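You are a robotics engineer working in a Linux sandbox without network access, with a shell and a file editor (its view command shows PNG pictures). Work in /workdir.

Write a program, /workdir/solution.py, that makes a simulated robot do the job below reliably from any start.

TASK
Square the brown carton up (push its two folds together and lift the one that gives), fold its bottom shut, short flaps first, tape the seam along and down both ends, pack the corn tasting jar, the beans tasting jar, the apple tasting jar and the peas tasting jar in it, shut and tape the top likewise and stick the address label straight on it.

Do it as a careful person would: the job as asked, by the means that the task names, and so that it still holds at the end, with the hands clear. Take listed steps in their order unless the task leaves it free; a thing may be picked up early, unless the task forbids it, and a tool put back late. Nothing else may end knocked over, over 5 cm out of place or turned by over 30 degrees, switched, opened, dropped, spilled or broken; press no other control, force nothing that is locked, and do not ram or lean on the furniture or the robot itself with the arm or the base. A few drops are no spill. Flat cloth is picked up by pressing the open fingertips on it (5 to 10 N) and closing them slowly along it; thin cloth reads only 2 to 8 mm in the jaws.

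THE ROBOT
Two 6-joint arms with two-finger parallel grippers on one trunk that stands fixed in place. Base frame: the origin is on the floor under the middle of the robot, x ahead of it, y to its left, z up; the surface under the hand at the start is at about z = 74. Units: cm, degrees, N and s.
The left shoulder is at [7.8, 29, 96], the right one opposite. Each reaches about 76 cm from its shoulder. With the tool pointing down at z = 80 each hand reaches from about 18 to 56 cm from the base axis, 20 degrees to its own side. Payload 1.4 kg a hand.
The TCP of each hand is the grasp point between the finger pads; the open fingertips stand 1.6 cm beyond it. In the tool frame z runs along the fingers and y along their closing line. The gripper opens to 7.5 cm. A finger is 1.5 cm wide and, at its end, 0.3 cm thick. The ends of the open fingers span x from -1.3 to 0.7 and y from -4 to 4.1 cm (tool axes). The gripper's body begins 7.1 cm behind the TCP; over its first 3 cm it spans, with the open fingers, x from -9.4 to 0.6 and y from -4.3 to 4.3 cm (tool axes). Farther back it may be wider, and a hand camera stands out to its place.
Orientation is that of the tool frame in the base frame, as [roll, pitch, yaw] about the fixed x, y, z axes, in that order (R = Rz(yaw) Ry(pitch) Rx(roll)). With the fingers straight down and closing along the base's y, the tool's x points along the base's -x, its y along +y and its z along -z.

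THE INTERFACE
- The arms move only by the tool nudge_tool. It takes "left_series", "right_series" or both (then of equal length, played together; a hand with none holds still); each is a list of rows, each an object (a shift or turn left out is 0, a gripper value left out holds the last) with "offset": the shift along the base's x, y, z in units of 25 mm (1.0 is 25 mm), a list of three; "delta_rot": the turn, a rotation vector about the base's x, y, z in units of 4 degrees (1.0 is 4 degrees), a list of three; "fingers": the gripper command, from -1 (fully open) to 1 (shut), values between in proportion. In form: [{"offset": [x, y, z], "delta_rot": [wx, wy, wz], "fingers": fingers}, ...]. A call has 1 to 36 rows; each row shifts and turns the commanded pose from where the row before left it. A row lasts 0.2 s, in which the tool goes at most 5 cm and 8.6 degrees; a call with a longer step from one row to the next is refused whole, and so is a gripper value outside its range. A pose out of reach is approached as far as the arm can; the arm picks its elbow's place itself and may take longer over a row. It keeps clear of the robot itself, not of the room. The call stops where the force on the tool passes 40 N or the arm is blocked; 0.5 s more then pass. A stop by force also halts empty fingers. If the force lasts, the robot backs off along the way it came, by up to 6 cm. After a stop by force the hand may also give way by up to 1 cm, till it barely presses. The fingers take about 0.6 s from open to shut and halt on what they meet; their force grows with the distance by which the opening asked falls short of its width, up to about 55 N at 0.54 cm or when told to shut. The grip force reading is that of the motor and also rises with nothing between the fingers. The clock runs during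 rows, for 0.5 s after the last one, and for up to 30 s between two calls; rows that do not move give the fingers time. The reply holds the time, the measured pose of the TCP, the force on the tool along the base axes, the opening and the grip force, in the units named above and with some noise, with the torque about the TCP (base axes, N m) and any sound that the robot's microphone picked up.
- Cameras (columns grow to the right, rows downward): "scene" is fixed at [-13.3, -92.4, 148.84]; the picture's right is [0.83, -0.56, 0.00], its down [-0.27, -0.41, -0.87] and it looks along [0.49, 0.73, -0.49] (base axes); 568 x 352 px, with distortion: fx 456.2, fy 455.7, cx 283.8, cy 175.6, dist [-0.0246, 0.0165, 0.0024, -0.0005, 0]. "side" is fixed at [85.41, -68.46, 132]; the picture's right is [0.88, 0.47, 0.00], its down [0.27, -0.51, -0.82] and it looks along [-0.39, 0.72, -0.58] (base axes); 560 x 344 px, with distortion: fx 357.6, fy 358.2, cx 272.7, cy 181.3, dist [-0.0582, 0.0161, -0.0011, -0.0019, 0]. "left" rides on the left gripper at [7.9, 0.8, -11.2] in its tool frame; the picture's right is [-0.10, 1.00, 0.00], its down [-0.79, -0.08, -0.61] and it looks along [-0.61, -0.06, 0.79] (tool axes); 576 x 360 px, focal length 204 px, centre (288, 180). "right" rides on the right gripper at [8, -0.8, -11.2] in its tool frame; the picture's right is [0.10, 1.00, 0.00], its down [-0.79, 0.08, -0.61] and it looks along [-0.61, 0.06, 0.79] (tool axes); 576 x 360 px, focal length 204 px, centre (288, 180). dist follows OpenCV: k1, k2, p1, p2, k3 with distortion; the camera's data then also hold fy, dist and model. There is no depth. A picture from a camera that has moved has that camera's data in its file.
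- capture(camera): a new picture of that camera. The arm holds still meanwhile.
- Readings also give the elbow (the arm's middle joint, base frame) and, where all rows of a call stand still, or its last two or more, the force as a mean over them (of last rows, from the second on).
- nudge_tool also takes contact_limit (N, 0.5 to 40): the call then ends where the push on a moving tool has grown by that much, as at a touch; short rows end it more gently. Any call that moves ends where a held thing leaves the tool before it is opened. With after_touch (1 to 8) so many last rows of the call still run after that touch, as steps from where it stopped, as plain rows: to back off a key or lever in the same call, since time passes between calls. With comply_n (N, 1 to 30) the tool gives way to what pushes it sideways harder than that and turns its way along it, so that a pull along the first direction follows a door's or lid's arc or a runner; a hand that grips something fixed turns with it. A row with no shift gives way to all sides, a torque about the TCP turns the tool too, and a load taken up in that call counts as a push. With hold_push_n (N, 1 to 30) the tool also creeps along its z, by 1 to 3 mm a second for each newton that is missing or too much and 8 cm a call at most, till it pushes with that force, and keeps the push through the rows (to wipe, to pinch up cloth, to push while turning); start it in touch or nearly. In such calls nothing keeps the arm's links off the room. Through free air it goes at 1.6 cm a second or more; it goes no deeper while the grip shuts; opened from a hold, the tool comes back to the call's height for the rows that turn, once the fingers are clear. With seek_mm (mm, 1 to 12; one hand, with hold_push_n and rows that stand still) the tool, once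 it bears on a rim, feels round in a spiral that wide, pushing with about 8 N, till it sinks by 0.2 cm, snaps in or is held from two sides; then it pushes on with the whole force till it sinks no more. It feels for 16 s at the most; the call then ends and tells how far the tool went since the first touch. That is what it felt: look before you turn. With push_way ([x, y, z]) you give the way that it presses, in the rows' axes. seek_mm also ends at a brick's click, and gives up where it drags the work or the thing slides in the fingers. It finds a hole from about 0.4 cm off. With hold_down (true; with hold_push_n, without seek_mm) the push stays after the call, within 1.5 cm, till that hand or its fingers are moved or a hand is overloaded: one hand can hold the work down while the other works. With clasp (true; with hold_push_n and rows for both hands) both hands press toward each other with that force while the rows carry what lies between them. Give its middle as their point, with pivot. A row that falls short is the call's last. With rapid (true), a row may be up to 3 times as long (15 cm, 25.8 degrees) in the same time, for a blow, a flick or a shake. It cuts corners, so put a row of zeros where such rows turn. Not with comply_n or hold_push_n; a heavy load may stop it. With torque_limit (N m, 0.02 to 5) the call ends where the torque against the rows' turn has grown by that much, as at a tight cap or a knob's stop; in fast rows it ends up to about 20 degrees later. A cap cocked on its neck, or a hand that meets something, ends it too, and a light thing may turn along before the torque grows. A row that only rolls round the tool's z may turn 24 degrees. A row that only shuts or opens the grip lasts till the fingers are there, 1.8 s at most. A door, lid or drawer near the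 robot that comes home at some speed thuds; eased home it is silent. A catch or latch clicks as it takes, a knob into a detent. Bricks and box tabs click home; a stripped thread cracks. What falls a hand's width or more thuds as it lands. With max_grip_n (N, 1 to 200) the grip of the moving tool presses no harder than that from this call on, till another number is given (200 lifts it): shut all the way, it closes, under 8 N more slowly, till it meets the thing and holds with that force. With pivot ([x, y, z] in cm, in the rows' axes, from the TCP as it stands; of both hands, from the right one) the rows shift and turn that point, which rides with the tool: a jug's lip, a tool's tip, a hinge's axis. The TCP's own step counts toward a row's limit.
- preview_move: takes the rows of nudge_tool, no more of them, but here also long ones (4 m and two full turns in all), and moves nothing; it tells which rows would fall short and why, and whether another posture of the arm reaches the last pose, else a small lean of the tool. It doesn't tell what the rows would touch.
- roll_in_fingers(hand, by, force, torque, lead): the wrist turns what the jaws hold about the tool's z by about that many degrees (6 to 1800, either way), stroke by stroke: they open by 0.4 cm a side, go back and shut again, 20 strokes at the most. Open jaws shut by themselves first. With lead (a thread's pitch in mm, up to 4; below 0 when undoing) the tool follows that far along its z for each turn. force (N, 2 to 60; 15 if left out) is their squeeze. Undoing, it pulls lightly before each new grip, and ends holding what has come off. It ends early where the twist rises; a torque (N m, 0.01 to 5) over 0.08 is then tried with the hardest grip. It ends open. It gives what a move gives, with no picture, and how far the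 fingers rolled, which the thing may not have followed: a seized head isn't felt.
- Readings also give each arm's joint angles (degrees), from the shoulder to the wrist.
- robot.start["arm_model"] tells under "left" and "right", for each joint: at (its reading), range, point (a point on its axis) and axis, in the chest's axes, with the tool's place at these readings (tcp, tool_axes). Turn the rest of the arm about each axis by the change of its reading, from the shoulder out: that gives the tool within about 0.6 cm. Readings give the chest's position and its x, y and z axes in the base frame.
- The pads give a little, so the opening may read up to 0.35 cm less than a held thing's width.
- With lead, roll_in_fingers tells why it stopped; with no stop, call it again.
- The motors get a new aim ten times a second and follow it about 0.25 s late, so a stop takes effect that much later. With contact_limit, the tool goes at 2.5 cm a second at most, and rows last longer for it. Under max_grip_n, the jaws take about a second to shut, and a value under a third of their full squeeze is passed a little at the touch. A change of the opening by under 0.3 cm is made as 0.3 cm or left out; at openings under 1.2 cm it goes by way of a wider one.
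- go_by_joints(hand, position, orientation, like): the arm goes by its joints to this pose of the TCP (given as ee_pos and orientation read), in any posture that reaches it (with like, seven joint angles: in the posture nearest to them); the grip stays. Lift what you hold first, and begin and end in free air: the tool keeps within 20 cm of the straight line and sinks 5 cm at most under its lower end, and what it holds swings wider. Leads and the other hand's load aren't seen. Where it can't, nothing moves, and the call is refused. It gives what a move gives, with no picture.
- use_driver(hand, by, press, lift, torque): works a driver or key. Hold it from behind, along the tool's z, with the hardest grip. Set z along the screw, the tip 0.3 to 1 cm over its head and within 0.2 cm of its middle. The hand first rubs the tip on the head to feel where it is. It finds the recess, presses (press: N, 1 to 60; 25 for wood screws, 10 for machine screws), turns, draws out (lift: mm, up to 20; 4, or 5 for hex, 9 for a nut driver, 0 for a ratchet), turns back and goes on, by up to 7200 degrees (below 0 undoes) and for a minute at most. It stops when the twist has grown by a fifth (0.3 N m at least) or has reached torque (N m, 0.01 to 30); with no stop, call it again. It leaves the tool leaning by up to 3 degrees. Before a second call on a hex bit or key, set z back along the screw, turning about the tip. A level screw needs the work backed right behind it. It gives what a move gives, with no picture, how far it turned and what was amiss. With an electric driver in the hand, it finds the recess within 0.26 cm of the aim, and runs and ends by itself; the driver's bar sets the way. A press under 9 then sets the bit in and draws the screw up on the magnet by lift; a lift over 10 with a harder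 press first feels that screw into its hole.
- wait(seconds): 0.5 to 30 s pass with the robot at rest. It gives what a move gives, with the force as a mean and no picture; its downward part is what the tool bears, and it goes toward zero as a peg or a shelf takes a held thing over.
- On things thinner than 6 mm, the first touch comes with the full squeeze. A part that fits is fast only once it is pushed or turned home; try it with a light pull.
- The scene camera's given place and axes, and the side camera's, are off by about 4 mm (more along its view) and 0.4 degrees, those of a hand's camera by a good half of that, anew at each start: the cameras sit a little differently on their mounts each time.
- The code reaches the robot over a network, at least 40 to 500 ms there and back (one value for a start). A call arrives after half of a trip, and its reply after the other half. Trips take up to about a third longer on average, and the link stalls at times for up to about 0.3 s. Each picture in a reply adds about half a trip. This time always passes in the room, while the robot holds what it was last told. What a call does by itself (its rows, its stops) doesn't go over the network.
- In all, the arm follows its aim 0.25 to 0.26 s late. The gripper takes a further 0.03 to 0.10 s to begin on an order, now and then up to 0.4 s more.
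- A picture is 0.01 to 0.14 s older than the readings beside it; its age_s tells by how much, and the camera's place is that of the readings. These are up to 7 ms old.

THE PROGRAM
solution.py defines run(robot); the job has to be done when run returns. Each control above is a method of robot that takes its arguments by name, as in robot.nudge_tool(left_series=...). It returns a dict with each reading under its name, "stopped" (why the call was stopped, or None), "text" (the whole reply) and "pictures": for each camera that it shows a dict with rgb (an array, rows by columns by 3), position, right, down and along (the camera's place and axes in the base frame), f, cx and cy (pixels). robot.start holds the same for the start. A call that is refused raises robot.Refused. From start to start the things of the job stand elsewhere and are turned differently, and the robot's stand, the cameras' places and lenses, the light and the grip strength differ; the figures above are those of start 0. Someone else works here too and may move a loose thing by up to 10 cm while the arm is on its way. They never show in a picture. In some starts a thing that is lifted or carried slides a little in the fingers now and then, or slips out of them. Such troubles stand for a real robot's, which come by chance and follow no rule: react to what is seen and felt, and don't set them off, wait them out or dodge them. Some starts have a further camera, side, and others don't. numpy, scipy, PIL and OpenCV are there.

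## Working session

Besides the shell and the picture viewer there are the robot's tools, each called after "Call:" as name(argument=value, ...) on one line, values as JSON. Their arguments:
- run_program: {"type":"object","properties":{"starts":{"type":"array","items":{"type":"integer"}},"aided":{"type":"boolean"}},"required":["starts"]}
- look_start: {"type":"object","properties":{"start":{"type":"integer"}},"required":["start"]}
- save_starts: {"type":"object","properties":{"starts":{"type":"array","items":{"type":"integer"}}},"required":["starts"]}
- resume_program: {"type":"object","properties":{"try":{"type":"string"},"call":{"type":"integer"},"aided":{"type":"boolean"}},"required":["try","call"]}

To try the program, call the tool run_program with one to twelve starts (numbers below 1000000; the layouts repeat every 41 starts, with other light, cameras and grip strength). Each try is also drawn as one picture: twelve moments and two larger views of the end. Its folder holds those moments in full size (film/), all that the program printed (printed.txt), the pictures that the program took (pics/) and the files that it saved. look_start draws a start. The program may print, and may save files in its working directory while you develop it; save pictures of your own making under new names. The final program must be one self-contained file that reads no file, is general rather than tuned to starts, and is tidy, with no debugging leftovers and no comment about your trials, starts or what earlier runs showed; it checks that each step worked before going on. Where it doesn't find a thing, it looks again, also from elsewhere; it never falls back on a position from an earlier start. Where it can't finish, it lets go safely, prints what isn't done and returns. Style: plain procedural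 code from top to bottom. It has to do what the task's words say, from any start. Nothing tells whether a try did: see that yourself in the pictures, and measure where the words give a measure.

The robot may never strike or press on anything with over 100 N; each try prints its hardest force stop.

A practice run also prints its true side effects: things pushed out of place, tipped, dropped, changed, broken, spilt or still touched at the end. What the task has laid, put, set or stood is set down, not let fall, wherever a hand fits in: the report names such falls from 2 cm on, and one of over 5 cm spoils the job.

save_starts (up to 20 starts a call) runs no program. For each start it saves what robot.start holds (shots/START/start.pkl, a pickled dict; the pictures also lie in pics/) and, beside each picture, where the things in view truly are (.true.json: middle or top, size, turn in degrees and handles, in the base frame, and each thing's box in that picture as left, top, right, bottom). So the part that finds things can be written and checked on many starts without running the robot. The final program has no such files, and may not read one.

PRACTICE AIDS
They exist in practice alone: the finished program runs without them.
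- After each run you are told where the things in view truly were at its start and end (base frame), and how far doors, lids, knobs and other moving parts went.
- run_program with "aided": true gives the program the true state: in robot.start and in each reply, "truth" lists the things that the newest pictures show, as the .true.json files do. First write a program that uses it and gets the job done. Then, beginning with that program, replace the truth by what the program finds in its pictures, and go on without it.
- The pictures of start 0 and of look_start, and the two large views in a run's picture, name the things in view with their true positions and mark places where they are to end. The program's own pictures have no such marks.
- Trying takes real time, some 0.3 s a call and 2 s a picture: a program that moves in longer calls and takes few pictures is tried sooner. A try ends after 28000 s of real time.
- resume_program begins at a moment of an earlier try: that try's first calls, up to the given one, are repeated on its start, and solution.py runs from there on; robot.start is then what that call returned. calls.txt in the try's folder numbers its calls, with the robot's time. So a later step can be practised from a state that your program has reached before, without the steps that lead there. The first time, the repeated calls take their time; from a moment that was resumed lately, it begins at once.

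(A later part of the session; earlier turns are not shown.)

```bash
cd /workdir && wc -l src/*.py && cat src/p1_arm.py
```

```text
   450 src/p1_arm.py
    84 src/p2_see.py
   171 src/p3_fit.py
   352 src/p4_find.py
   290 src/p5_square.py
   195 src/p6_fold.py
    91 src/p7_carry.py
   215 src/p8_tape.py
   115 src/p9_pack.py
   111 src/pa_label.py
    37 src/pb_run.py
  2111 total
"""Makes up the carton, packs the four jars in it, tapes it shut and labels it.

Lengths are in cm, angles in degrees, forces in N and torques in N m.
"""
import re
from collections import namedtuple
from itertools import combinations, product

import cv2
import numpy as np
from scipy.ndimage import gaussian_filter1d, maximum_filter1d
from scipy.sparse.csgraph import dijkstra
from scipy.spatial.transform import Rotation

DEG = np.pi / 180
X, Y, Z = np.eye(3)
TABLE = 74.0
WIDE = 7.5
HINGE = (4.18, 4.57)    # from the carton's middle to the hinges of its short and its long flaps
FLAP = 6.85
JARS = ('corn', 'beans', 'apple', 'peas')
HANDS = ('left', 'right')
SIDE = {'left': -1, 'right': 1}
OTHER = {'left': 'right', 'right': 'left'}
SHOULDER = {'left': np.array([6, 30, 96.0]), 'right': np.array([6, -30, 96.0])}
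UPPER_ARM, FOREARM, WRIST, HAND, HAND_OFFSET = 26.405, 25.22, 7.40, 16.63, 4.41
LOW = np.array([-148, -88, 2, -88, 2, -118.0])
HIGH = np.array([173, 118, 175, 88, 178, 118.0])
SERVO_GIVE = 1 / np.array([5, 5, 5, 0.33, 0.35, 0.21])      # degrees per N m that the readings show
LINK_GIVE = np.array([0.04, 0.04, 0.04, 0.45, 0.5, 0.5])    # degrees per N m that they do not show
PARK = {'left': np.array([6, -10, 115, 55, 90, 0.0]), 'right': np.array([-20, -10, 115, 55, 90, 0.0])}

# A waypoint: the true pose of the TCP, the force and torque that it exerts, and the jaws' opening.
Way = namedtuple('Way', 'p R push gap')

RNG = np.random.default_rng(0)
LINK = {}       # the robot and its newest readings
SENT = {}       # per hand, the pose that the robot was last told
AIM = {}        # per hand, the waypoint that this stands for
HELD = {}       # per hand, the weight and the shape of what it carries
FAULT = {'left': np.zeros(17), 'right': np.zeros(17), 'scene': np.zeros(6), 'side': np.zeros(6)}
PLACE = {}      # where the things are
CARTON = {}     # how the carton stands, and its state: x, y, yaw, corner angle and the open end's four folds
SOLID = {}      # the boxes that they fill


# ---------------------------------------------------------------- geometry

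def dot(a, b):
    return (a * b).sum(-1)


def norm(a):
    return np.sqrt(dot(a, a))


def unit(a):
    return a / (norm(a)[..., None] + 1e-9)


def spin(axis, angle):
    a = np.asarray(angle)[..., None, None] * DEG
    K = np.array([[0, -axis[2], axis[1]], [axis[2], 0, -axis[0]], [-axis[1], axis[0], 0]])
    return np.eye(3) + np.sin(a) * K + (1 - np.cos(a)) * (K @ K)


def heading(yaw):
    return np.array([np.cos(yaw * DEG), np.sin(yaw * DEG), 0])


def bearing(v):
    return np.arctan2(v[1], v[0]) / DEG


def wrap(angle, period=360):
    return (angle + period / 2) % period - period / 2


def level(p, z):
    return np.array([p[0], p[1], z])


def tool(yaw=0, lean=0, roll=0):
    """Fingers down, rolled about the vertical, leaned to point ahead, and headed by yaw."""
    return spin(Z, yaw) @ spin(Y, -lean) @ spin(Z, roll) * [-1, 1, -1]


def way(p, R, gap, force=(0, 0, 0), at=None):
    p = np.asarray(p, float)
    torque = np.zeros(3) if at is None else np.cross(at - p, force) / 100
    return Way(p, R, np.concatenate([force, torque]), gap)


def shifted(w, by=0, gap=None):
    """The waypoint moved, and no longer pushing."""
    return way(w.p + by, w.R, w.gap if gap is None else gap)


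def stack(ways):
    return Way(*[np.array(field, float) for field in zip(*ways)])


# ---------------------------------------------------------------- kinematics

def joints_for(hand, p, R):
    """The joint angles for a pose, and by how many degrees the elbow is short of its full stretch."""
    s, x, z = SIDE[hand], R[..., 0], R[..., 2]
    d = p - HAND * z - HAND_OFFSET * x - SHOULDER[hand]
    out = unit(d * [1, 1, 0])
    across = np.cross(Z, out)
    sideways = dot(z, across)
    flat = unit(z - across * sideways[..., None])
    d = d - WRIST * flat
    r, up = dot(d, out) - 2, d[..., 2]
    span = np.hypot(r, up)
    bend = np.arccos(np.clip((span ** 2 - UPPER_ARM ** 2 - FOREARM ** 2) / (2 * UPPER_ARM * FOREARM), -1, 1))
    lift = np.arctan2(r, up) - np.arctan2(FOREARM * np.sin(bend), UPPER_ARM + FOREARM * np.cos(bend))
    bend = bend + 13.75 * DEG
    pitch = np.arctan2(dot(flat, out), flat[..., 2]) % (2 * np.pi)
    x0 = np.cross(across, flat)
    q = [s * np.arctan2(out[..., 1], out[..., 0]), lift, bend, pitch - lift - bend,
         np.pi / 2 - s * np.arcsin(np.clip(sideways, -1, 1)), s * np.arctan2(dot(x, np.cross(z, x0)), dot(x, x0))]
    return np.stack(q, -1) / DEG, (UPPER_ARM + FOREARM - 0.25 - span) * 8


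def frames(hand, q):
    """The TCP, the tool's axes, and each joint's axis and a point on it."""
    s = SIDE[hand]
    A = spin(Z, s * q[..., 0])
    across = A[..., 1]
    shoulder = SHOULDER[hand] + 2 * A[..., 0]
    elbow = shoulder + UPPER_ARM * (A @ spin(Y, q[..., 1]))[..., 2]
    cuff = elbow + FOREARM * (A @ spin(Y, q[..., 1] + q[..., 2] - 13.75))[..., 2]
    B = A @ spin(Y, q[..., 1] + q[..., 2] + q[..., 3])
    wrist = cuff + WRIST * B[..., 2]
    R = B @ spin(X, s * (q[..., 4] - 90)) @ spin(Z, s * q[..., 5])
    axes = np.stack([s * A[..., 2], across, across, across, s * B[..., 0], s * R[..., 2]], -2)
    points = np.stack([shoulder - 2 * A[..., 0], shoulder, elbow, cuff, wrist, wrist], -2)
    return wrist + HAND * R[..., 2] + HAND_OFFSET * R[..., 0], R, axes, points


def joint_torques(hand, q, push):
    """The joint torques that go into the push and into carrying what the hand holds."""
    p, R, axes, points = frames(hand, q)
    force, torque = push[..., :3], push[..., 3:]
    if hand in HELD:
        weight = HELD[hand]['weight'] * Z
        force, torque = force + weight, torque + np.cross(R @ HELD[hand]['middle'], weight) / 100
    return dot(axes, np.cross(p[..., None, :] - points, force[..., None, :]) / 100 + torque[..., None, :])


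def misreading(hand, q, fault):
    """True minus read joint angles: the encoders' offsets and the sag under the arm's own weight."""
    _, R, axes, points = frames(hand, q)
    middles = (points[..., 1:5, :] + points[..., 2:6, :]) / 2
    middles = np.concatenate([middles, (points[..., 5, :] + 7 * R[..., 2])[..., None, :]], -2)
    borne = np.triu(np.ones((6, 6)))[:, 1:] * [11.8, 9.8, 4.4, 3.4, 5.9]
    torque = dot(axes, np.cross(borne @ middles - borne.sum(1)[:, None] * points, -Z)) / 100
    give = np.array([0, 0.04, 0.02, 0.5, 1.3, 0]) + fault[..., 15:17] @ np.eye(6)[3:5]
    return fault[..., :6] + give * torque


def commanded(hand, w):
    """For waypoints: the joint angles to ask for, the true ones, and the degrees left to the arm's limits."""
    q, stretch = joints_for(hand, w.p - FAULT[hand][12:15], w.R)
    asked = q - misreading(hand, q, FAULT[hand]) + (SERVO_GIVE + LINK_GIVE) * joint_torques(hand, q, w.push)
    spare = np.minimum(np.minimum(asked, q) - LOW, HIGH - np.maximum(asked, q)).min(-1)
    return asked, q, np.minimum(spare, stretch)


def reading(hand, name):
    return np.array(LINK['now'][hand + '_' + name], float)


def read_pose(hand):
    return reading(hand, 'ee_pos'), Rotation.from_euler('xyz', reading(hand, 'orientation'), degrees=True).as_matrix()


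def true_joints(hand):
    q = joints_for(hand, *read_pose(hand))[0]
    strain = (joints_for(hand, *SENT[hand])[0] - q) / SERVO_GIVE
    return q + misreading(hand, q, FAULT[hand]) - LINK_GIVE * strain


def way_at(hand, q, gap):
    p, R = frames(hand, q)[:2]
    return way(p + FAULT[hand][12:15], R, gap)


def here(hand):
    """Where the hand truly is."""
    return way_at(hand, true_joints(hand), AIM[hand].gap if hand in AIM else WIDE)


def take_as_aim(hand):
    SENT[hand] = read_pose(hand)
    AIM[hand] = here(hand)


# ---------------------------------------------------------------- clearance

FINGER_BALLS = [(-0.3, 0.2, 0.9, 0.7), (-0.6, 0.3, -0.5, 1.0), (-0.2, 0.6, -2.2, 0.8), (-3.4, 0.6, -2.2, 1.1),
                (-0.3, 1.0, -4.2, 1.1), (-2.8, 1.0, -4.2, 1.2), (-5.4, 1.0, -4.2, 1.2), (-0.6, 1.3, -6.2, 1.3),
                (-4.4, 1.3, -6.2, 1.3), (-7.6, 1.3, -6.2, 1.3)]
# Balls that fill the hand, fingertips first: centre in the tool's axes, radius, and the finger they ride on.
HAND_BALLS = np.array([(x, s * y, z, r, s) for x, y, z, r in FINGER_BALLS for s in (1, -1)]
                      + [(x, y, -8.6, 1.6, 0) for x in (-0.9, -4.4, -7.9) for y in (-3, 0, 3)]
                      + [(-4.4, 0, -12.5, 3.3, 0), (-4.4, 0, -16.6, 3.8, 0), (2, 0, -11.2, 0.9, 0),
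                         (5, 0, -11.2, 1.1, 0), (7.9, 0, -11.2, 2.0, 0)])


def box(middle, half, axes=np.eye(3)):
    return np.asarray(middle, float), np.asarray(half, float), axes


BODY = [box([4, 0, 82], [12.2, 44, 5.6]), box([-4, 0, 115], [3.5, 3.5, 30])]


def solids(*without):
    return [b for name, boxes in SOLID.items() if name not in without for b in boxes]


def distance(points, boxes):
    least = np.full(points.shape[:-1], 99.0)
    for middle, half, axes in boxes:
        e = np.abs((points - middle) @ axes) - half
        least = np.minimum(least, norm(np.maximum(e, 0)) + np.minimum(e.max(-1), 0))
    return least


def arm_balls(hand, q, gap):
    """Centres and radii of balls that fill the hand, its load and the arm, and their room to the robot."""
    p, R, axes, points = frames(hand, q)
    balls = np.concatenate([HAND_BALLS, HELD[hand]['balls']]) if hand in HELD else HAND_BALLS
    local = balls[:, :3] + np.asarray(gap)[..., None, None] / 2 * balls[:, 4:] * Y
    tip = p[..., None, :] + local @ np.swapaxes(R, -1, -2)
    shoulder, elbow, cuff, wrist = (points[..., k:k + 1, :] for k in (1, 2, 3, 4))
    upper = shoulder + (elbow - shoulder) * np.linspace(-0.2, 0.8, 6)[:, None]
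    own = (norm(tip[..., None, :] - upper[..., None, :5, :]).min(-1) - balls[:, 3] - 4).min(-1)
    crook = elbow + 6 * unit(np.cross(cuff - elbow, axes[..., 1:2, :]))
    forearm = cuff + (crook - cuff) * np.linspace(0, 1, 5)[:, None]
    centres = np.concatenate([tip, wrist - 6 * SIDE[hand] * axes[..., 4:5, :], forearm, elbow, upper[..., 2:, :]], -2)
    radii = np.r_[balls[:, 3], [3.8] * 11]
    own = np.minimum(own, (distance(centres, BODY) - radii).min(-1))
    return centres + FAULT[hand][12:15], radii, own


def between(a, b):
    """The room between the two arms' balls; the robot keeps its thick links farther apart than its hands."""
    (ca, ra), (cb, rb) = ((centres, radii + 1.5 * (radii > 3.5)) for centres, radii, *_ in (a, b))
    square = dot(ca, ca)[..., :, None] + dot(cb, cb)[..., None, :] - 2 * ca @ np.swapaxes(cb, -1, -2)
    return (np.sqrt(np.maximum(square, 0)) - ra[:, None] - rb).min((-1, -2))


def room(hand, plans, boxes, near=(), other=None, tips=4):
    """For each plan (a list of waypoints), the least room that it leaves; five degrees of joint range count as 1.

    The fingertips may touch the boxes in near, which holds a list of them for each waypoint or one for all;
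    other holds the other hand's waypoints.
    """
    w = stack([stack(plan) for plan in plans])
    _, q, spare = commanded(hand, w)
    centres, radii, own = arm_balls(hand, q, w.gap)
    least = np.minimum(np.minimum(spare / 5, own), (distance(centres, boxes) - radii).min(-1))
    for k, touched in enumerate(near):
        part = slice(None) if len(near) == 1 else k
        gaps = distance(centres[:, part, tips:], touched) - radii[tips:]
        least[:, part] = np.minimum(least[:, part], gaps.min(-1) + 0.8)
    if other is not None:
        o = stack(other)
        theirs = arm_balls(OTHER[hand], commanded(OTHER[hand], o)[1], o.gap)
        least = np.minimum(least, between((centres, radii), theirs) - 0.8)
    return least.min(1)


def choose(hand, plan, options, boxes, cost=None, enough=1.5, **around):
    """The option whose plan leaves enough room at the least cost, and the room that it leaves."""
    options = list(options)
    rooms = np.concatenate([room(hand, [plan(*o) for o in options[k:k + 200]], boxes, **around)
                            for k in range(0, len(options), 200)])
    costs = np.array([cost(*o) for o in options]) if cost else 0
    best = np.argmax(np.minimum(rooms, enough) + 0.05 * rooms - costs)
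    return options[best], rooms[best]


# ---------------------------------------------------------------- motion

def need(condition, trouble):
    if not condition:
        raise RuntimeError(trouble)


def blend(a, b, count):
    turn = Rotation.from_matrix(b.R @ a.R.T).as_rotvec()
    return [Way(a.p + t * (b.p - a.p), Rotation.from_rotvec(t * turn).as_matrix() @ a.R,
                a.push + t * (b.push - a.push), b.gap) for t in np.arange(1, count + 1) / count]


def strides(p, R):
    turns = Rotation.from_matrix(R[1:] @ np.swapaxes(R[:-1], 1, 2)).as_rotvec(degrees=True)
    return np.diff(p, axis=0), turns


def send(tracks, jolts=1, **limits):
    """Plays one waypoint a row for each hand, going on after so many stops; True if it does not get to the end."""
    poses, finer = {}, 1
    for hand, track in tracks.items():
        asked, _, spare = commanded(hand, stack(track))
        need(spare.min() > -6, 'a place is out of the %s hand\'s reach' % hand)
        p, R = frames(hand, np.clip(asked, LOW, HIGH))[:2]
        poses[hand] = np.concatenate([[SENT[hand][0]], p]), np.concatenate([[SENT[hand][1]], R])
        shifts, turns = strides(*poses[hand])
        finer = max(finer, int(max(norm(shifts).max() / 4.9, norm(turns).max() / 8.5)) + 1)
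    count = max(1, 36 // finer)
    for first in range(0, len(track), count):
        series = {}
        for hand, (p, R) in poses.items():
            p, R, part = p[first:first + count + 1], R[first:first + count + 1], tracks[hand][first:first + count]
            series[hand + '_series'] = [
                {'offset': (shift / 2.5 / finer).tolist(), 'delta_rot': (turn / 4 / finer).tolist(),
                 'fingers': float(1 - 2 * w.gap / WIDE)}
                for shift, turn, w in zip(*strides(p, R), part) for _ in range(finer)]
            SENT[hand], AIM[hand] = (p[-1], R[-1]), part[-1]
        reply = LINK['now'] = LINK['robot'].nudge_tool(**series, **limits)
        stopped, barred = reply['stopped'], 'would meet' in reply['text']
        short = max(norm(read_pose(hand)[0] - SENT[hand][0]) for hand in tracks)
        for hand in tracks:
            if stopped or barred or hand + ' hand out of reach' in reply['text']:
                take_as_aim(hand)
        if stopped and jolts > 0 and not any(hand in HELD for hand in tracks):
            done = first + (int(re.search(r'row (\d+)', stopped + ' row 1').group(1)) - 1) // finer
            return send({hand: track[done:] for hand, track in tracks.items()}, jolts - 1, **limits)
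        if stopped or barred and short > 2.5:
            return True
    return False


def move(ways, step=3.0, turn=7.5):
    """Moves the hands straight through their waypoints, which they reach at the same moments."""
    tracks = {hand: [AIM[hand]] for hand in ways}
    for targets in zip(*ways.values()):
        count = 1
        for hand, target in zip(ways, targets):
            shift, angle = strides(*frames(hand, commanded(hand, stack([tracks[hand][-1], target]))[0])[:2])
            count = max(count, int(np.ceil(max(norm(shift[0]) / step, norm(angle[0]) / turn))))
        for hand, target in zip(ways, targets):
            tracks[hand] += blend(tracks[hand][-1], target, count)
    need(not send({hand: track[1:] for hand, track in tracks.items()}), 'a move was cut short')


def go(hand, *ways, **pace):
    move({hand: ways}, **pace)


def set_jaws(hand, gap, rows=3, **limits):
    """Opens or shuts the jaws and returns their opening."""
    send({hand: [AIM[hand]._replace(gap=gap)] * rows}, **limits)
    return float(reading(hand, 'grip_width'))


def gap_on_way(hand, q, goal):
    """The jaws keep their opening for the first half of a way."""
    p = frames(hand, q)[0] + FAULT[hand][12:15]
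    return np.where(norm(p - AIM[hand].p) < norm(p - goal.p) - 0.1, AIM[hand].gap, goal.gap)


def route(hand, goal, boxes):
    """Joint angles to pass on a free way to the goal, found on a random roadmap; None if there is none."""
    ends = commanded(hand, stack([AIM[hand], goal]))[1]
    theirs = arm_balls(OTHER[hand], true_joints(OTHER[hand]), AIM[OTHER[hand]].gap)
    end_points = frames(hand, ends)[0]
    lever = np.array([0.7, 0.7, 0.6, 0.4, 0.35, 0.25])

    def free(q):
        centres, radii, own = arm_balls(hand, q, gap_on_way(hand, q, goal))
        around = np.minimum((distance(centres, boxes) - radii).min(-1), between((centres, radii), theirs) - 1)
        return np.minimum(around, own)

    def spare(q):
        wanted = (end_room + 0.15 * norm(frames(hand, q)[0][:, None] - end_points)).min(1)
        return free(q) - np.minimum(wanted, 2) + 0.3

    end_room = free(ends)
    if between(arm_balls(hand, ends[1], goal.gap), theirs) < 0.5:
        return None
    for count, spread in ((0, 0), (80, 12), (160, 22), (240, 35)):
        t = np.clip(RNG.uniform(-0.4, 1.4, (count, 1)), 0, 1)
        scatter = RNG.normal(0, spread, (count, 6)) * RNG.uniform(0.2, 1.2, (count, 1))
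        extra = np.clip(ends[0] + t * (ends[1] - ends[0]) + scatter, LOW + [6, 6, 28, 6, 6, 6], HIGH - 6)
        nodes = np.concatenate([ends, extra[spare(extra) > 0][:70]]) if count else ends
        length = norm((nodes[:, None] - nodes) * lever) + 3
        checked = np.zeros(length.shape, bool)
        for _ in range(250):
            total, before = dijkstra(length, indices=1, return_predecessors=True)
            if not np.isfinite(total[0]):
                break
            path = [0]
            while path[-1] != 1:
                path.append(before[path[-1]])
            for a, b in zip(path, path[1:]):
                if not checked[a, b] and spare(np.linspace(nodes[a], nodes[b], int(length[a, b] / 1.5))).min() < 0:
                    length[a, b] = length[b, a] = 0
                    break
                checked[a, b] = checked[b, a] = True
            else:
                return nodes[path]
    return None


def travel(hand, goal, without=(), step=4.2, turn=7.5):
    """Takes the hand through free air to the goal, round everything that is known."""
    need(commanded(hand, goal)[2] > -4, 'a place is out of the %s hand\'s reach' % hand)
    path, other = route(hand, goal, solids(*without)), OTHER[hand]
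    if path is None and not AIM[other].push.any() and norm(AIM[other].p - way_at(other, PARK[other], 0).p) > 2:
        park(other)
        path = route(hand, goal, solids(*without))
    need(path is not None, 'the %s hand finds no free way' % hand)
    track = []
    for a, b in zip(path, path[1:]):
        shifts, turns = strides(*frames(hand, np.linspace(a, b, 21))[:2])
        rows = np.r_[0, np.cumsum(np.maximum(norm(shifts) / step, norm(turns) / turn) + 1e-6)]
        times = np.interp(np.linspace(0, rows[-1], int(rows[-1]) + 2)[1:], rows, np.linspace(0, 1, 21))
        track += [way_at(hand, q, gap_on_way(hand, q, goal)) for q in a + np.outer(times, b - a)]
    need(not send({hand: track}), 'a move was cut short')
    if hand not in HELD and norm(read_pose(hand)[0] - SENT[hand][0]) > 0.7:
        take_as_aim(hand)
    if norm(AIM[hand].p - goal.p) > 0.3:
        go(hand, goal)


def park(hand):
    travel(hand, way_at(hand, PARK[hand], AIM[hand].gap))


def hold(hand, w, weight, middle, centres, radius):
    """Notes what the hand has taken: its weight and balls that fill it, as they lie with the hand at waypoint w."""
    local = (np.asarray(centres) - w.p) @ w.R
    HELD[hand] = {'home': w, 'weight': weight, 'middle': (middle - w.p) @ w.R,
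                  'balls': np.c_[local, np.broadcast_to(radius, len(local)), np.zeros(len(local))]}


def pause(seconds):
    count = int(np.ceil(seconds / 30))
    for _ in range(count):
        LINK['now'] = LINK['robot'].wait(seconds=seconds / count)


def heard(sound):
    return sum(line.count(sound) for line in LINK['now']['text'].split('\n') if line.startswith('heard'))
```

```bash
cd /workdir && cat src/p5_square.py src/p6_fold.py
```

```text
# ---------------------------------------------------------------- squaring the carton and standing it up

def outline(place, half_x, half_y):
    """Points round a rectangle on the table."""
    corners = np.array([(1, 1, 0), (-1, 1, 0), (-1, -1, 0), (1, -1, 0), (1, 1, 0)]) * [half_x, half_y, 0]
    return level(place, TABLE + 0.5) + pieces(corners, 10)[:, 0] @ spin(Z, place[2]).T


def others():
    return solids('table', 'flat carton', 'carton')


PUSHER = {'left': (0.2, -0.3, 1.6), 'right': (0.2, -2, 1.6)}      # the fingertips that push on the folds


def squaring_way(hand, place, angle, force, tilt, lean, height=0.3):
    """The hand at its fold of the flat carton, pushing so hard, while the short walls stand at this angle.

    Once the walls are nearly upright, the right hand's other finger presses on the top, and that holds the carton.
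    """
    ex, s = heading(place[2]), SIDE[hand]
    diagonal = (19 + 13.5 * np.cos(angle * DEG)) * ex + 13.5 * np.sin(angle * DEG) * Z
    crease = level(place, TABLE + 0.35) - np.interp(angle, [58, 88], [16.25, 12.25]) * ex
    lean = np.interp(angle, [65, 94], [lean, {'left': 35, 'right': 10}[hand]])
    if hand == 'left':
        gap, crease = 0, crease + (height + np.interp(angle, [40, 50, 60], [-0.35, 0.4, 1.2])) * Z
        push, at = force * dot(unit(diagonal), ex) * ex - np.interp(angle, [40, 50], [4, 0]) * Z, crease
    else:
        gap, crease = 4, crease + diagonal + np.interp(angle, [30, 70, 94], [height - 0.82, 0, -0.3]) * Z
        on_top = np.interp(angle, [84, 94], [0, 1])
        press = np.interp(angle, [98, 108, 120, 135], [15, 10, 6, 5]) * Z + np.interp(angle, [96, 110], [5, 2]) * ex
        push, at = (on_top - 1) * force * unit(diagonal) - on_top * press, crease - 4 * on_top * ex
    R = spin(ex, tilt) @ tool(place[2] + 90 + 90 * s, lean, -90 * s)
    return way(crease + 0.02 * level(push, 0) - R @ PUSHER[hand], R, gap, push, at)


def squaring_plan(place):
    """How each hand is to be held for squaring the carton at this place, and the room that this leaves."""
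    grips, least = {}, 9
    for hand, angles, leans in (('left', [9, 65, 95], (33, 27)), ('right', [9, 50, 70, 95, 136], (25,))):
        def plan(*grip):
            at = squaring_way(hand, place, 2, 0, *grip)
            return ([shifted(at, (0.6 + up / 5) * SIDE[hand] * heading(place[2]) + up * Z) for up in (8, 5, 0)]
                    + [squaring_way(hand, place, angle, 22 if angle < 20 else 6, *grip) for angle in angles])

        grips[hand], spare = choose(hand, plan, product((-24, -12, 0, 12, 24), leans), others(),
                                    lambda tilt, lean: abs(tilt) / 40 - lean / 40)
        least = min(least, spare)
    return grips, min(least, standing_plan(np.r_[place - 4.5 * heading(place[2]), 90], 'lying')[1])


SAG = 10        # by so much the carton hangs back from the flap that it is lifted by


def standing_ways(state, stance, tilt, facing, half_turn, pitch, nearer):
    """The right hand's way to the uppermost flap, on till the carton hangs from it, down at the work place, and off."""
    if stance == 'lying':
        turn, hinge, deep, after = 0, 6.93 * heading(state[3]) + HINGE[1] * Z, 16, 'on legs'
    else:
        turn, hinge, deep, after = -90, 9.68 * Y + HINGE[0] * Z, 8.9, 'upright'
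    origin, axes = carton_frame(state, stance)
    axes, place = axes @ spin(Z, turn), standing_place(after)

    def grip(origin, axes, bend=0, gap=0):
        return way(origin + axes @ (hinge + 3 * Z), axes @ spin(X, -bend) @ spin(Y, tilt) * [facing, -facing, -1], gap)

    at = grip(origin, axes, pitch, WIDE)
    ways = [shifted(at, -7.5 * at.R[:, 2]), shifted(at, 0.6 * Z), shifted(at, 2.8 * Z - 1.5 * axes[:, 2], 1.2 + pitch / 35)]
    for raised in np.linspace(pitch - SAG, 70, 4):
        height = TABLE + 3 + (deep - hinge[2]) * np.sin(raised * DEG) + hinge[1] * np.cos(raised * DEG)
        ways.append(grip(level(origin + (place - origin) * nearer * raised / 70, height), axes @ spin(X, -raised), SAG))
    down = grip(level(place, STANCES[after][1]), spin(Z, place[2] + turn + half_turn))
    return ways + [shifted(down, 5.5 * Z), down, shifted(down, 6 * Z - 3 * heading(place[2]), 4)]


def standing_plan(state, stance):
    options = product((-24, -12, 0, 12, 24), (1, -1), (0, 180), (20, 35), (0.4, 1))
    grip, spare = choose('right', lambda *grip: standing_ways(state, stance, *grip), options, others(),
                         lambda tilt, facing, half_turn, pitch, nearer: (abs(tilt) + pitch) / 60)
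    return standing_ways(state, stance, *grip), spare


def squaring_place(gain):
    """The nearest place with room to square the carton; it is worth moving only for this gain in room."""
    now = PLACE['flat carton']
    places = np.array([now] + list(product(range(30, 48, 2), range(-32, -3, 2), range(-125, -44, 10))))
    best = -99, now
    for place in places[np.argsort(norm((places - now) * [1, 1, 0.25]))]:
        swept = distance(np.array([outline(p, 17.2, 11.4) for p in np.linspace(now, place, 9)]), others()).min(1)
        spare = min(swept.min() + max(0, 1 - swept[0]), on_table(outline(place, 16.5, 4.5)).min() + 2)
        if spare > best[0]:
            spare = min(spare + 0.3, squaring_plan(place)[1]) + gain * (place == now).all()
            best = max(best, (spare, place), key=lambda result: result[0])
        if best[0] > 1.2:
            break
    return best[1]


def sliding_ways(goal):
    """For each hand, its way to draw the flat carton to the goal with the fingertips pressed on it."""
    now, ways = PLACE['flat carton'], {}
    for hand, spots in (('left', (-14, -9)), ('right', (4, 9, 13))):
        def plan(along, across, twist, lean, roll):
            tips = [level(place, TABLE + 0.9) + spin(Z, place[2]) @ [along, across, 0] for place in np.linspace(now, goal, 5)]
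            R = tool(bearing(tips[2] - SHOULDER[hand]) + twist, lean, roll)
            drawn = [way(tip - 1.6 * R[:, 2], R, 0, -7 * Z + 2.3 * unit(tip - last)) for last, tip in zip(tips[:1] + tips, tips)]
            return [shifted(drawn[0], up * Z) for up in (6, 0.7)] + drawn + [shifted(drawn[-1], up * Z) for up in (0.7, 6)]

        options = product(spots, (-8, -3, 2), (-25, 0, 25), (0, 20, 40, 55), (-50, 0, 50))
        grip, _ = choose(hand, plan, options, others(), other=ways.get('left'),
                         cost=lambda along, across, twist, lean, roll: (abs(across) - abs(along)) / 30 + (lean + abs(roll)) / 200)
        ways[hand] = plan(*grip)
    return ways


def slide_flat(goal):
    ways = sliding_ways(goal)
    for hand in HANDS:
        park(hand)
    for hand in HANDS:
        travel(hand, ways[hand][0])
    if look_again('flat carton', 'right') < 1.5:
        travel('right', ways['right'][0])
        for part, step in ((slice(1, 2), 2), (slice(2, -1), 0.8), (slice(-1, None), 2)):
            move({hand: ways[hand][part] for hand in HANDS}, step=step)
        note('flat carton', goal)
        look_again('flat carton', 'right')


def raise_walls(place, grips, height):
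    """Pushes the folds together and lifts the right one; False, with the hands off again, if it does not give.

    It only gives to a push along the line between its creases, so both fingertips first feel for the table.
    """
    def both(angles, forces):
        move({hand: [squaring_way(hand, place, *push, *grips[hand], wanted[hand]) for push in zip(angles, forces)]
              for hand in HANDS}, step=0.7, turn=2.5)
        return norm(fingertip('right') - fingertip('left'))

    def fingertip(hand):
        return here(hand).p + here(hand).R @ PUSHER[hand]

    def hands_at(heights, push=0):
        move({hand: [way(w.p + heights[hand] * Z, w.R, w.gap, -push * Z)] for hand, w in beside.items()}, step=0.3)
        return {hand: np.clip(fingertip(hand)[2] - TABLE, -0.9, 1.6) for hand in HANDS}

    ex = heading(place[2])
    beside = {hand: shifted(squaring_way(hand, place, 2, 0, *grips[hand], 0), off * ex)
              for hand, off in (('left', -0.6), ('right', 0.8))}
    move({hand: [shifted(w, 1.3 * Z)] for hand, w in beside.items()}, step=1.5)
    table = hands_at(hands_at({'left': 0, 'right': 0}, 5), 2.5)
    wanted = {'left': table['left'] - 0.3, 'right': table['right'] + height}
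    wanted['right'] += 0.7 * (wanted['right'] - hands_at(wanted)['right'])
    hands_at(wanted)
    go('right', shifted(AIM['right'], -1.6 * ex), step=0.4)
    place = place + dot(fingertip('left') - level(place, 0) + 16.25 * ex, ex) * ex
    span = both([2, 2], [8, 9])
    if (abs(span - 32.5) > 1.6 or abs(both([9, 9], [22, 22]) - span) > 1.6
            or abs(both([16, 28, 40], [22, 14, 8]) - span + 1.9) > 1.3):
        both([2], [1])
        move({hand: [shifted(AIM[hand], 1.5 * Z), shifted(w, 6 * Z)] for hand, w in beside.items()}, step=1.5)
        return False
    both(range(43, 96, 4), [6] * 14)
    note_carton(np.r_[place - 2.8 * ex, 91, np.zeros(4)], 'lying')
    PLACE['flat carton'] = place
    del SOLID['flat carton']
    return True


def overbend(place, grip):
    """Bends the corners well past square and holds them there, since they spring back."""
    ex = heading(place[2])
    go('left', shifted(here('left'), -1.2 * ex + 0.3 * Z), step=0.4)
    go('left', shifted(AIM['left'], -ex + 8 * Z), step=2)
    park('left')
    bent = [squaring_way('right', place, angle, 0, *grip) for angle in range(97, 137, 3)]
    go('right', *bent, step=0.8, turn=2.5)
    pause(15)
    eased = [way(w.p, w.R, w.gap, -7 * Z) for w in bent[::-1]]
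    go('right', *eased, shifted(bent[0], 2 * ex + 0.5 * Z), shifted(bent[0], 4 * ex + 5 * Z), step=0.8, turn=2.5)
    note_carton(np.r_[place - 4.5 * ex, 90, np.zeros(4)])


def square_up():
    PLACE['work'] = work_place()
    heights = [0.6, 0.45, 0.75, 0.6, 0.3, 0.9]
    for gain in [0.5] + [1.2] * 11:
        goal = squaring_place(gain)
        if (goal != PLACE['flat carton']).any():
            slide_flat(goal)
            continue
        grips, _ = squaring_plan(goal)
        ready = {hand: shifted(squaring_way(hand, goal, 2, 0, *grips[hand]), 1.6 * SIDE[hand] * heading(goal[2]) + 5 * Z)
                 for hand in ('right', 'left')}
        for hand in ready:
            travel(hand, ready[hand])
        if look_again('flat carton', 'right') < 0.7:
            travel('right', ready['right'])
            if raise_walls(PLACE['flat carton'], grips, heights.pop(0)):
                overbend(PLACE['flat carton'], grips['right'])
                see_carton('right', loose=2.5, folds=3)
                need(CARTON['state'][3] > 70, 'the carton does not stay square')
                return
            need(heights, 'the carton does not open')
    need(False, 'there is no room to square the carton')


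def polar(place):
    """How far and which way the place lies from the right shoulder, and how it is turned against that way."""
    out = level(place - SHOULDER['right'], 0)
    return np.array([norm(out), bearing(out), place[2] - bearing(out)])


def clear_place(radius, first, turn, spots=()):
    """A place for the carton on an arc round the right shoulder, as near the first bearing as there is room.

    At the spots, which are given in the carton's axes, a tool or a finger needs room too.
    """
    def worth(place):
        rooms = [distance(level(place, 0) + spin(Z, place[2]) @ spot, others()) - 4 for spot in spots]
        return min(0, distance(outline(place, 9.9, 8.1), others()).min() - 1.5, *rooms) + 0.06 * place[2]

    return max((level(SHOULDER['right'] + radius * heading(a), a + turn) for a in np.arange(first, 0, -0.5)), key=worth)


def work_place():
    """Where the flaps are folded, as (x, y, yaw): within the right hand's reach, and as near the left as can be."""
    for azimuth in range(30, 0, -1):
        place = level(SHOULDER['right'] + 41 * heading(azimuth), -30)
        if distance(outline(place, 9.9, 7.1), others()).min() > 3:
            break
    return place + max(0, 1 - on_table(outline(place, 9.9, 7.1)).min()) * X


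def standing_place(stance):
    return PLACE['work'] if stance == 'on legs' else clear_place(42, 19, -13.5)


def stand_up(stance):
    """Takes the carton by its uppermost flap and stands it at the work place with that end up."""
    for _ in range(3):
        ways = approach('right', lambda: standing_plan(CARTON['state'], CARTON['stance'])[0], see_from_here)
        go('right', ways[1], step=1.5)
        set_jaws('right', ways[2].gap)
        go('right', ways[2], step=1)
        if set_jaws('right', 0, 6, max_grip_n=25) > 0.12:
            break
        go('right', ways[1], ways[0])
    else:
        need(False, 'the carton\'s flap is not gripped')
    go('right', *ways[3:-3], step=1.2, turn=5)
    above, down, clear = ways[-3:]
    note_carton(np.r_[standing_place(stance), CARTON['state'][3:]], stance)
    origin, axes = carton_frame()
    balls = level(origin, TABLE) + np.array(list(product(range(-8, 9, 4), np.linspace(-5.4, 5.4, 4), (1.5, 8)))) @ axes.T
    hold('right', down, 0.7, origin, balls - np.outer(norm((balls - down.p) * [1, 1, 0]), np.tan(SAG * DEG) * Z), 2.5)
    travel('right', above, without=['carton'], step=2, turn=5)
    for up in (2.7, 2, 1.3, 0.6):
        go('right', shifted(down, up * Z), step=0.6)
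        if here('right').p[2] - AIM['right'].p[2] > 0.45:
            break
    del HELD['right']
    set_jaws('right', 4, max_grip_n=200)
    go('right', clear, step=1.5)
    see_carton('right', loose=2, folds=8)
    draw_carton(standing_place(stance))


def draw_carton(goal):
    """Draws the open carton to the goal (x, y, yaw) by its right flap, unless it is there."""
    def plan():
        def ways(lean):
            places, z = np.linspace(CARTON['state'][:3], goal, 5), carton_frame()[0][2] + HINGE[1] + 3
            drawn = [way(level(place, z) - 6.93 * heading(place[2] + 90), tool(place[2], lean), 0) for place in places]
            return [shifted(drawn[0], 7 * Z, 4), shifted(drawn[0], gap=4)] + drawn + [shifted(drawn[-1], 7 * Z, 3)]

        return ways(*choose('right', ways, product(range(0, 46, 5)), others(), lambda lean: lean / 30)[0])

    for _ in range(4):
        if (np.abs(CARTON['state'][:3] - goal) < [2, 2, 5]).all():
            return
        _, at, *drawn, clear = approach('right', plan, see_from_here)
        go('right', at, step=1.5)
        set_jaws('right', 0, 6, max_grip_n=40)
        go('right', *drawn, step=0.7, turn=3)
        set_jaws('right', 3, max_grip_n=200)
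        go('right', clear, step=1.5)
        note_carton(np.r_[goal, CARTON['state'][3:]])
        see_carton('right', 1.2)
    need(False, 'the carton does not go where it is drawn')
# ---------------------------------------------------------------- folding the flaps

FINGERTIP = np.array([0.2, 0, 1.6])
FAR, LEFT, NEAR, RIGHT = range(4)


def folded(flap, angle):
    state = CARTON['state'].copy()
    state[4:][flap] = angle
    return state


def flap_spot(flap, angle, out_from_hinge, aside=0):
    """A spot on the outside of the flap at this angle, the flap's normal, and the force that folds it there."""
    corner, along, reach = carton_model(folded(flap, angle))[1][3 * flap + 1]
    out = unit(np.cross(along, reach))
    spot = corner + along / 2 + aside * unit(along) + out_from_hinge * unit(reach) + 0.2 * out
    return spot, out, -np.interp(angle, [0, 12, 90], [0, 1.5, 1.6]) * norm(along) / max(out_from_hinge, 1) * out


def pushing_ways(hand, flap, last, levers, other):
    """The hand's way down to the flap, on with it to the last angle, and off.

    Spread fingers keep the carton from turning or racking; a hand that cannot reach so pushes with shut ones.
    """
    def plan(swing, lean, skew, roll=None):
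        last_pose, ways = tool(inward, lean) if roll is None else tool(ahead + skew, lean, roll - skew), []
        for (spot, out, force), R, gap in zip(spots, spin(heading(inward + 90), np.linspace(swing, 0, 9)) @ last_pose, gaps):
            R, gap = (spin(out, skew) @ R, gap) if roll is None else (R, 0)
            ways.append(way(spot - R @ FINGERTIP, R, gap, force, spot))
        before = shifted(ways[0], -1.8 * heading(inward))
        return [shifted(before, 1.5 * Z), before] + ways + [shifted(ways[-1], 2 * Z - last / 22 * heading(inward))]

    def cost(swing, lean, skew, roll=None):
        return (abs(lean - 56) + abs(skew) + swing / 3 if roll is None else lean + 30) / 60

    angles = np.linspace(CARTON['state'][4 + flap], last, 9)
    spots = [flap_spot(flap, angle, np.interp(angle, [50, 84], levers)) for angle in angles]
    gaps = np.interp(angles, [20, 50], [4.5, 1.5 if flap == NEAR else 4.5])
    inward, ahead = CARTON['state'][2] + 180 + 90 * flap, bearing(spots[0][0] - SHOULDER[hand])
    carton = [carton_boxes(folded(flap, angle)) for angle in np.r_[angles[0], angles[0], np.maximum(angles, last / 4), last]]
    options = list(product((0, 15, 30), range(42, 71, 4), range(-45, 46, 9)))
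    if flap == LEFT:
        options += product([0], range(12, 53, 8), range(-30, 91, 20), range(-90, 91, 20))
    return plan(*choose(hand, plan, options, others(), cost, near=carton, other=other)[0])


def straddling_way(angle, lever, aside=0, gap=WIDE, finger=1):
    """The open right hand, its fingers in line with the carton and the far (1) or near (-1) one on the far flap."""
    (spot, _, force), left = flap_spot(FAR, angle, lever, aside), CARTON['state'][2] + 90
    for R in spin(heading(left), np.arange(0, -44, -3)) @ tool(left, 16):
        w = way(spot - R @ (FINGERTIP - finger * (gap / 2 + 0.1) * Y), R, gap, force, spot)
        if commanded('right', shifted(w, 1.5 * Z + 1.5 * heading(left - 90)))[2] > 3:
            break
    return w


def push_backed(hand, ways, at):
    """The hand goes through the waypoints while the other one meets their level push at that point."""
    still = AIM[OTHER[hand]]
    backing = [still._replace(push=still.push + way(*still[:2], 0, -0.85 * level(w.push, 0), at).push) for w in ways]
    move({hand: ways, OTHER[hand]: backing}, step=0.6, turn=3)


def crease_far_flap():
    """The right hand folds the far flap, which springs half way back, while the left one backs the carton."""
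    ahead = heading(CARTON['state'][2])
    far = [straddling_way(angle, 5.7) for angle in np.linspace(CARTON['state'][4 + FAR], 97, 9)]
    backing = pushing_ways('left', NEAR, 0, (0.8, 0.8), far[-1:])
    travel('left', backing[0])
    go('left', *backing[1:3], step=1)
    travel('right', shifted(far[0], 1.3 * ahead + 2 * Z))
    go('right', shifted(far[0], 1.3 * ahead), step=1)
    push_backed('right', far, backing[2].p)
    go('right', *[shifted(w, 0.5 * Z) for w in far[:3:-1]], shifted(far[1], 2.5 * ahead), step=1)
    note_carton(folded(FAR, 50))
    go('left', backing[0], step=1)


def fold_under(hand, flap):
    """The angle at which the flap would touch the hand's fingertips."""
    (hinge, out, _), now = flap_spot(flap, 0, 0), here(hand)
    tip = now.p + now.R @ FINGERTIP - hinge
    return bearing([tip[2] - 0.2, -dot(tip, out) - 0.2])


def holding_both():
    """The right hand's way down on both short flaps."""
    ways = [shifted(straddling_way(angle, 5.7, -3.3)) for angle in (30, 50, 65, 80, 94)]
    return [shifted(ways[0], Z)] + ways + [way(*ways[-1][:2], WIDE, -6.5 * Z)]


def bracing_ways():
    """The right hand's way to hold the far flap down, which keeps the carton square, with a finger behind the wall."""
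    ahead, behind = heading(CARTON['state'][2]), straddling_way(0, -0.6, gap=4.3)
    ways = [shifted(straddling_way(*spot, gap=5.6, finger=-1)) for spot in ((20, 8.5), (30, 4.5), (55, 4.3), (80, 4.3))]
    down = way(behind.p, behind.R, behind.gap, -5 * Z, behind.p - 2.2 * ahead)
    return ways + [down._replace(p=down.p + 0.65 * ahead, gap=5.6), down, down]


def push_near_flap():
    """The left hand folds the near flap while the right one braces the carton; returns the left hand's way off."""
    see_from_here('right', [10, 3, 10, 3])
    brace = bracing_ways()
    near = pushing_ways('left', NEAR, 84, (6, 3), brace[-1:] * 10 + holding_both()[-1:] * 2)
    travel('right', brace[0])
    go('right', *brace[1:], step=0.7)
    travel('left', near[0])
    push_backed('left', near[1:-1], brace[-1].p)
    note_carton(folded(NEAR, min(84, fold_under('left', NEAR))))
    go('right', *brace[::-1], step=1)
    see_from_here(None, [10, 3, 10, 3])
    return shifted(near[-2], Z), near[-1]


def fold_short_flaps():
    """In the end the right hand holds both flaps down."""
    for _ in range(4):
        draw_carton(PLACE['work'])
        if CARTON['state'][4 + FAR] < 35:
            crease_far_flap()
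        off = push_near_flap()
        down = 62 < fold_under('left', NEAR) < 125
        if down:
            go('right', *holding_both(), step=0.6, turn=3)
        go('left', *off, step=0.8)
        if down and here('right').p[2] - AIM['right'].p[2] < 0.9:
            note_carton(folded([FAR, NEAR], 92))
            return
        go('right', holding_both()[0], step=1)
        note_carton(folded(NEAR, 30))
        see_carton('right', 1.5, [15, 3, 15, 3])
    need(False, 'the short flaps do not go down')


def pinching_ways(flap):
    """The left hand's way to the near corner of a long flap, round with it, part of the way back, and off.

    It bears down meanwhile, or the stiff crease would tip the carton.
    """
    def plan(lean, aside):
        ways = []
        for angle in (CARTON['state'][4 + flap], 24, 48, 65, 42):
            spot, out, _ = flap_spot(flap, angle, 5, side * aside)
            R = spin(heading(yaw), side * angle) @ tool(yaw, lean)
            ways.append(way(spot - 0.2 * out, R, 0, -np.interp(angle, [0, 24], [1, 3]) * Z))
        before, after = (shifted(w, -6 * w.R[:, 2], 3) for w in (ways[0], ways[-1]))
        return [before, shifted(ways[0], gap=3)] + ways + [after]

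    yaw, side = CARTON['state'][2], 1 if flap == LEFT else -1
    return plan(*choose('left', plan, product(range(45, 96, 5), (6, 7.8)), solids('carton'), other=[AIM['right']])[0])


def crease_long_flap(flap):
    """The left hand bends the flap; once that traps the short flaps, the right hand lets go of them."""
    for _ in range(3):
        before, at, *bent, after = approach('left', lambda: pinching_ways(flap), see_from_here)
        go('left', at, step=1.2)
        if set_jaws('left', 0, 6, max_grip_n=40) > 0.12:
            break
        go('left', at, before, step=1.2)
    else:
        need(False, 'a long flap is not gripped')
    go('left', *bent[:3], step=0.6, turn=4)
    note_carton(folded(flap, 47))
    if AIM['right'].push.any():
        go('right', shifted(AIM['right'], -9 * AIM['right'].R[:, 2]), step=1.5)
    go('left', bent[3], step=0.6, turn=4)
    park('right')
    go('left', bent[4], step=0.6, turn=4)
    set_jaws('left', 3, max_grip_n=200)
    go('left', after, step=1.2)
    note_carton(folded([FAR, NEAR, flap], [85, 85, 32]))


def fold_long_flaps():
    """Bends both flaps, then presses them flat together; they spring half way back."""
    crease_long_flap(LEFT)
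    crease_long_flap(RIGHT)
    for _ in range(3):
        see_from_here('right', [4, 8, 4, 8])
        ways = {'right': pushing_ways('right', RIGHT, 90, (5.6, 4.3), None)}
        ways['left'] = pushing_ways('left', LEFT, 90, (5.6, 4.3), ways['right'])
        for hand in HANDS:
            travel(hand, ways[hand][0])
        move({hand: w[1:-1] + [way(*w[-2][:2], w[-2].gap, -14 * Z)] for hand, w in ways.items()}, step=0.6, turn=3)
        flat = all(abs(here(hand).p[2] - AIM[hand].p[2]) < 1.3 for hand in HANDS)
        pause(10)
        move({hand: [shifted(w[k], Z) for k in (-2, -5, 1)] for hand, w in ways.items()}, step=1)
        note_carton(np.r_[CARTON['state'][:4], 85, 52, 85, 52])
        park('left')
        see_carton('right', 0.7, [5, 12, 5, 12])
        if flat and (CARTON['state'][4:] > [72, 40, 72, 40]).all():
            return
    need(False, 'the long flaps do not go down')
```

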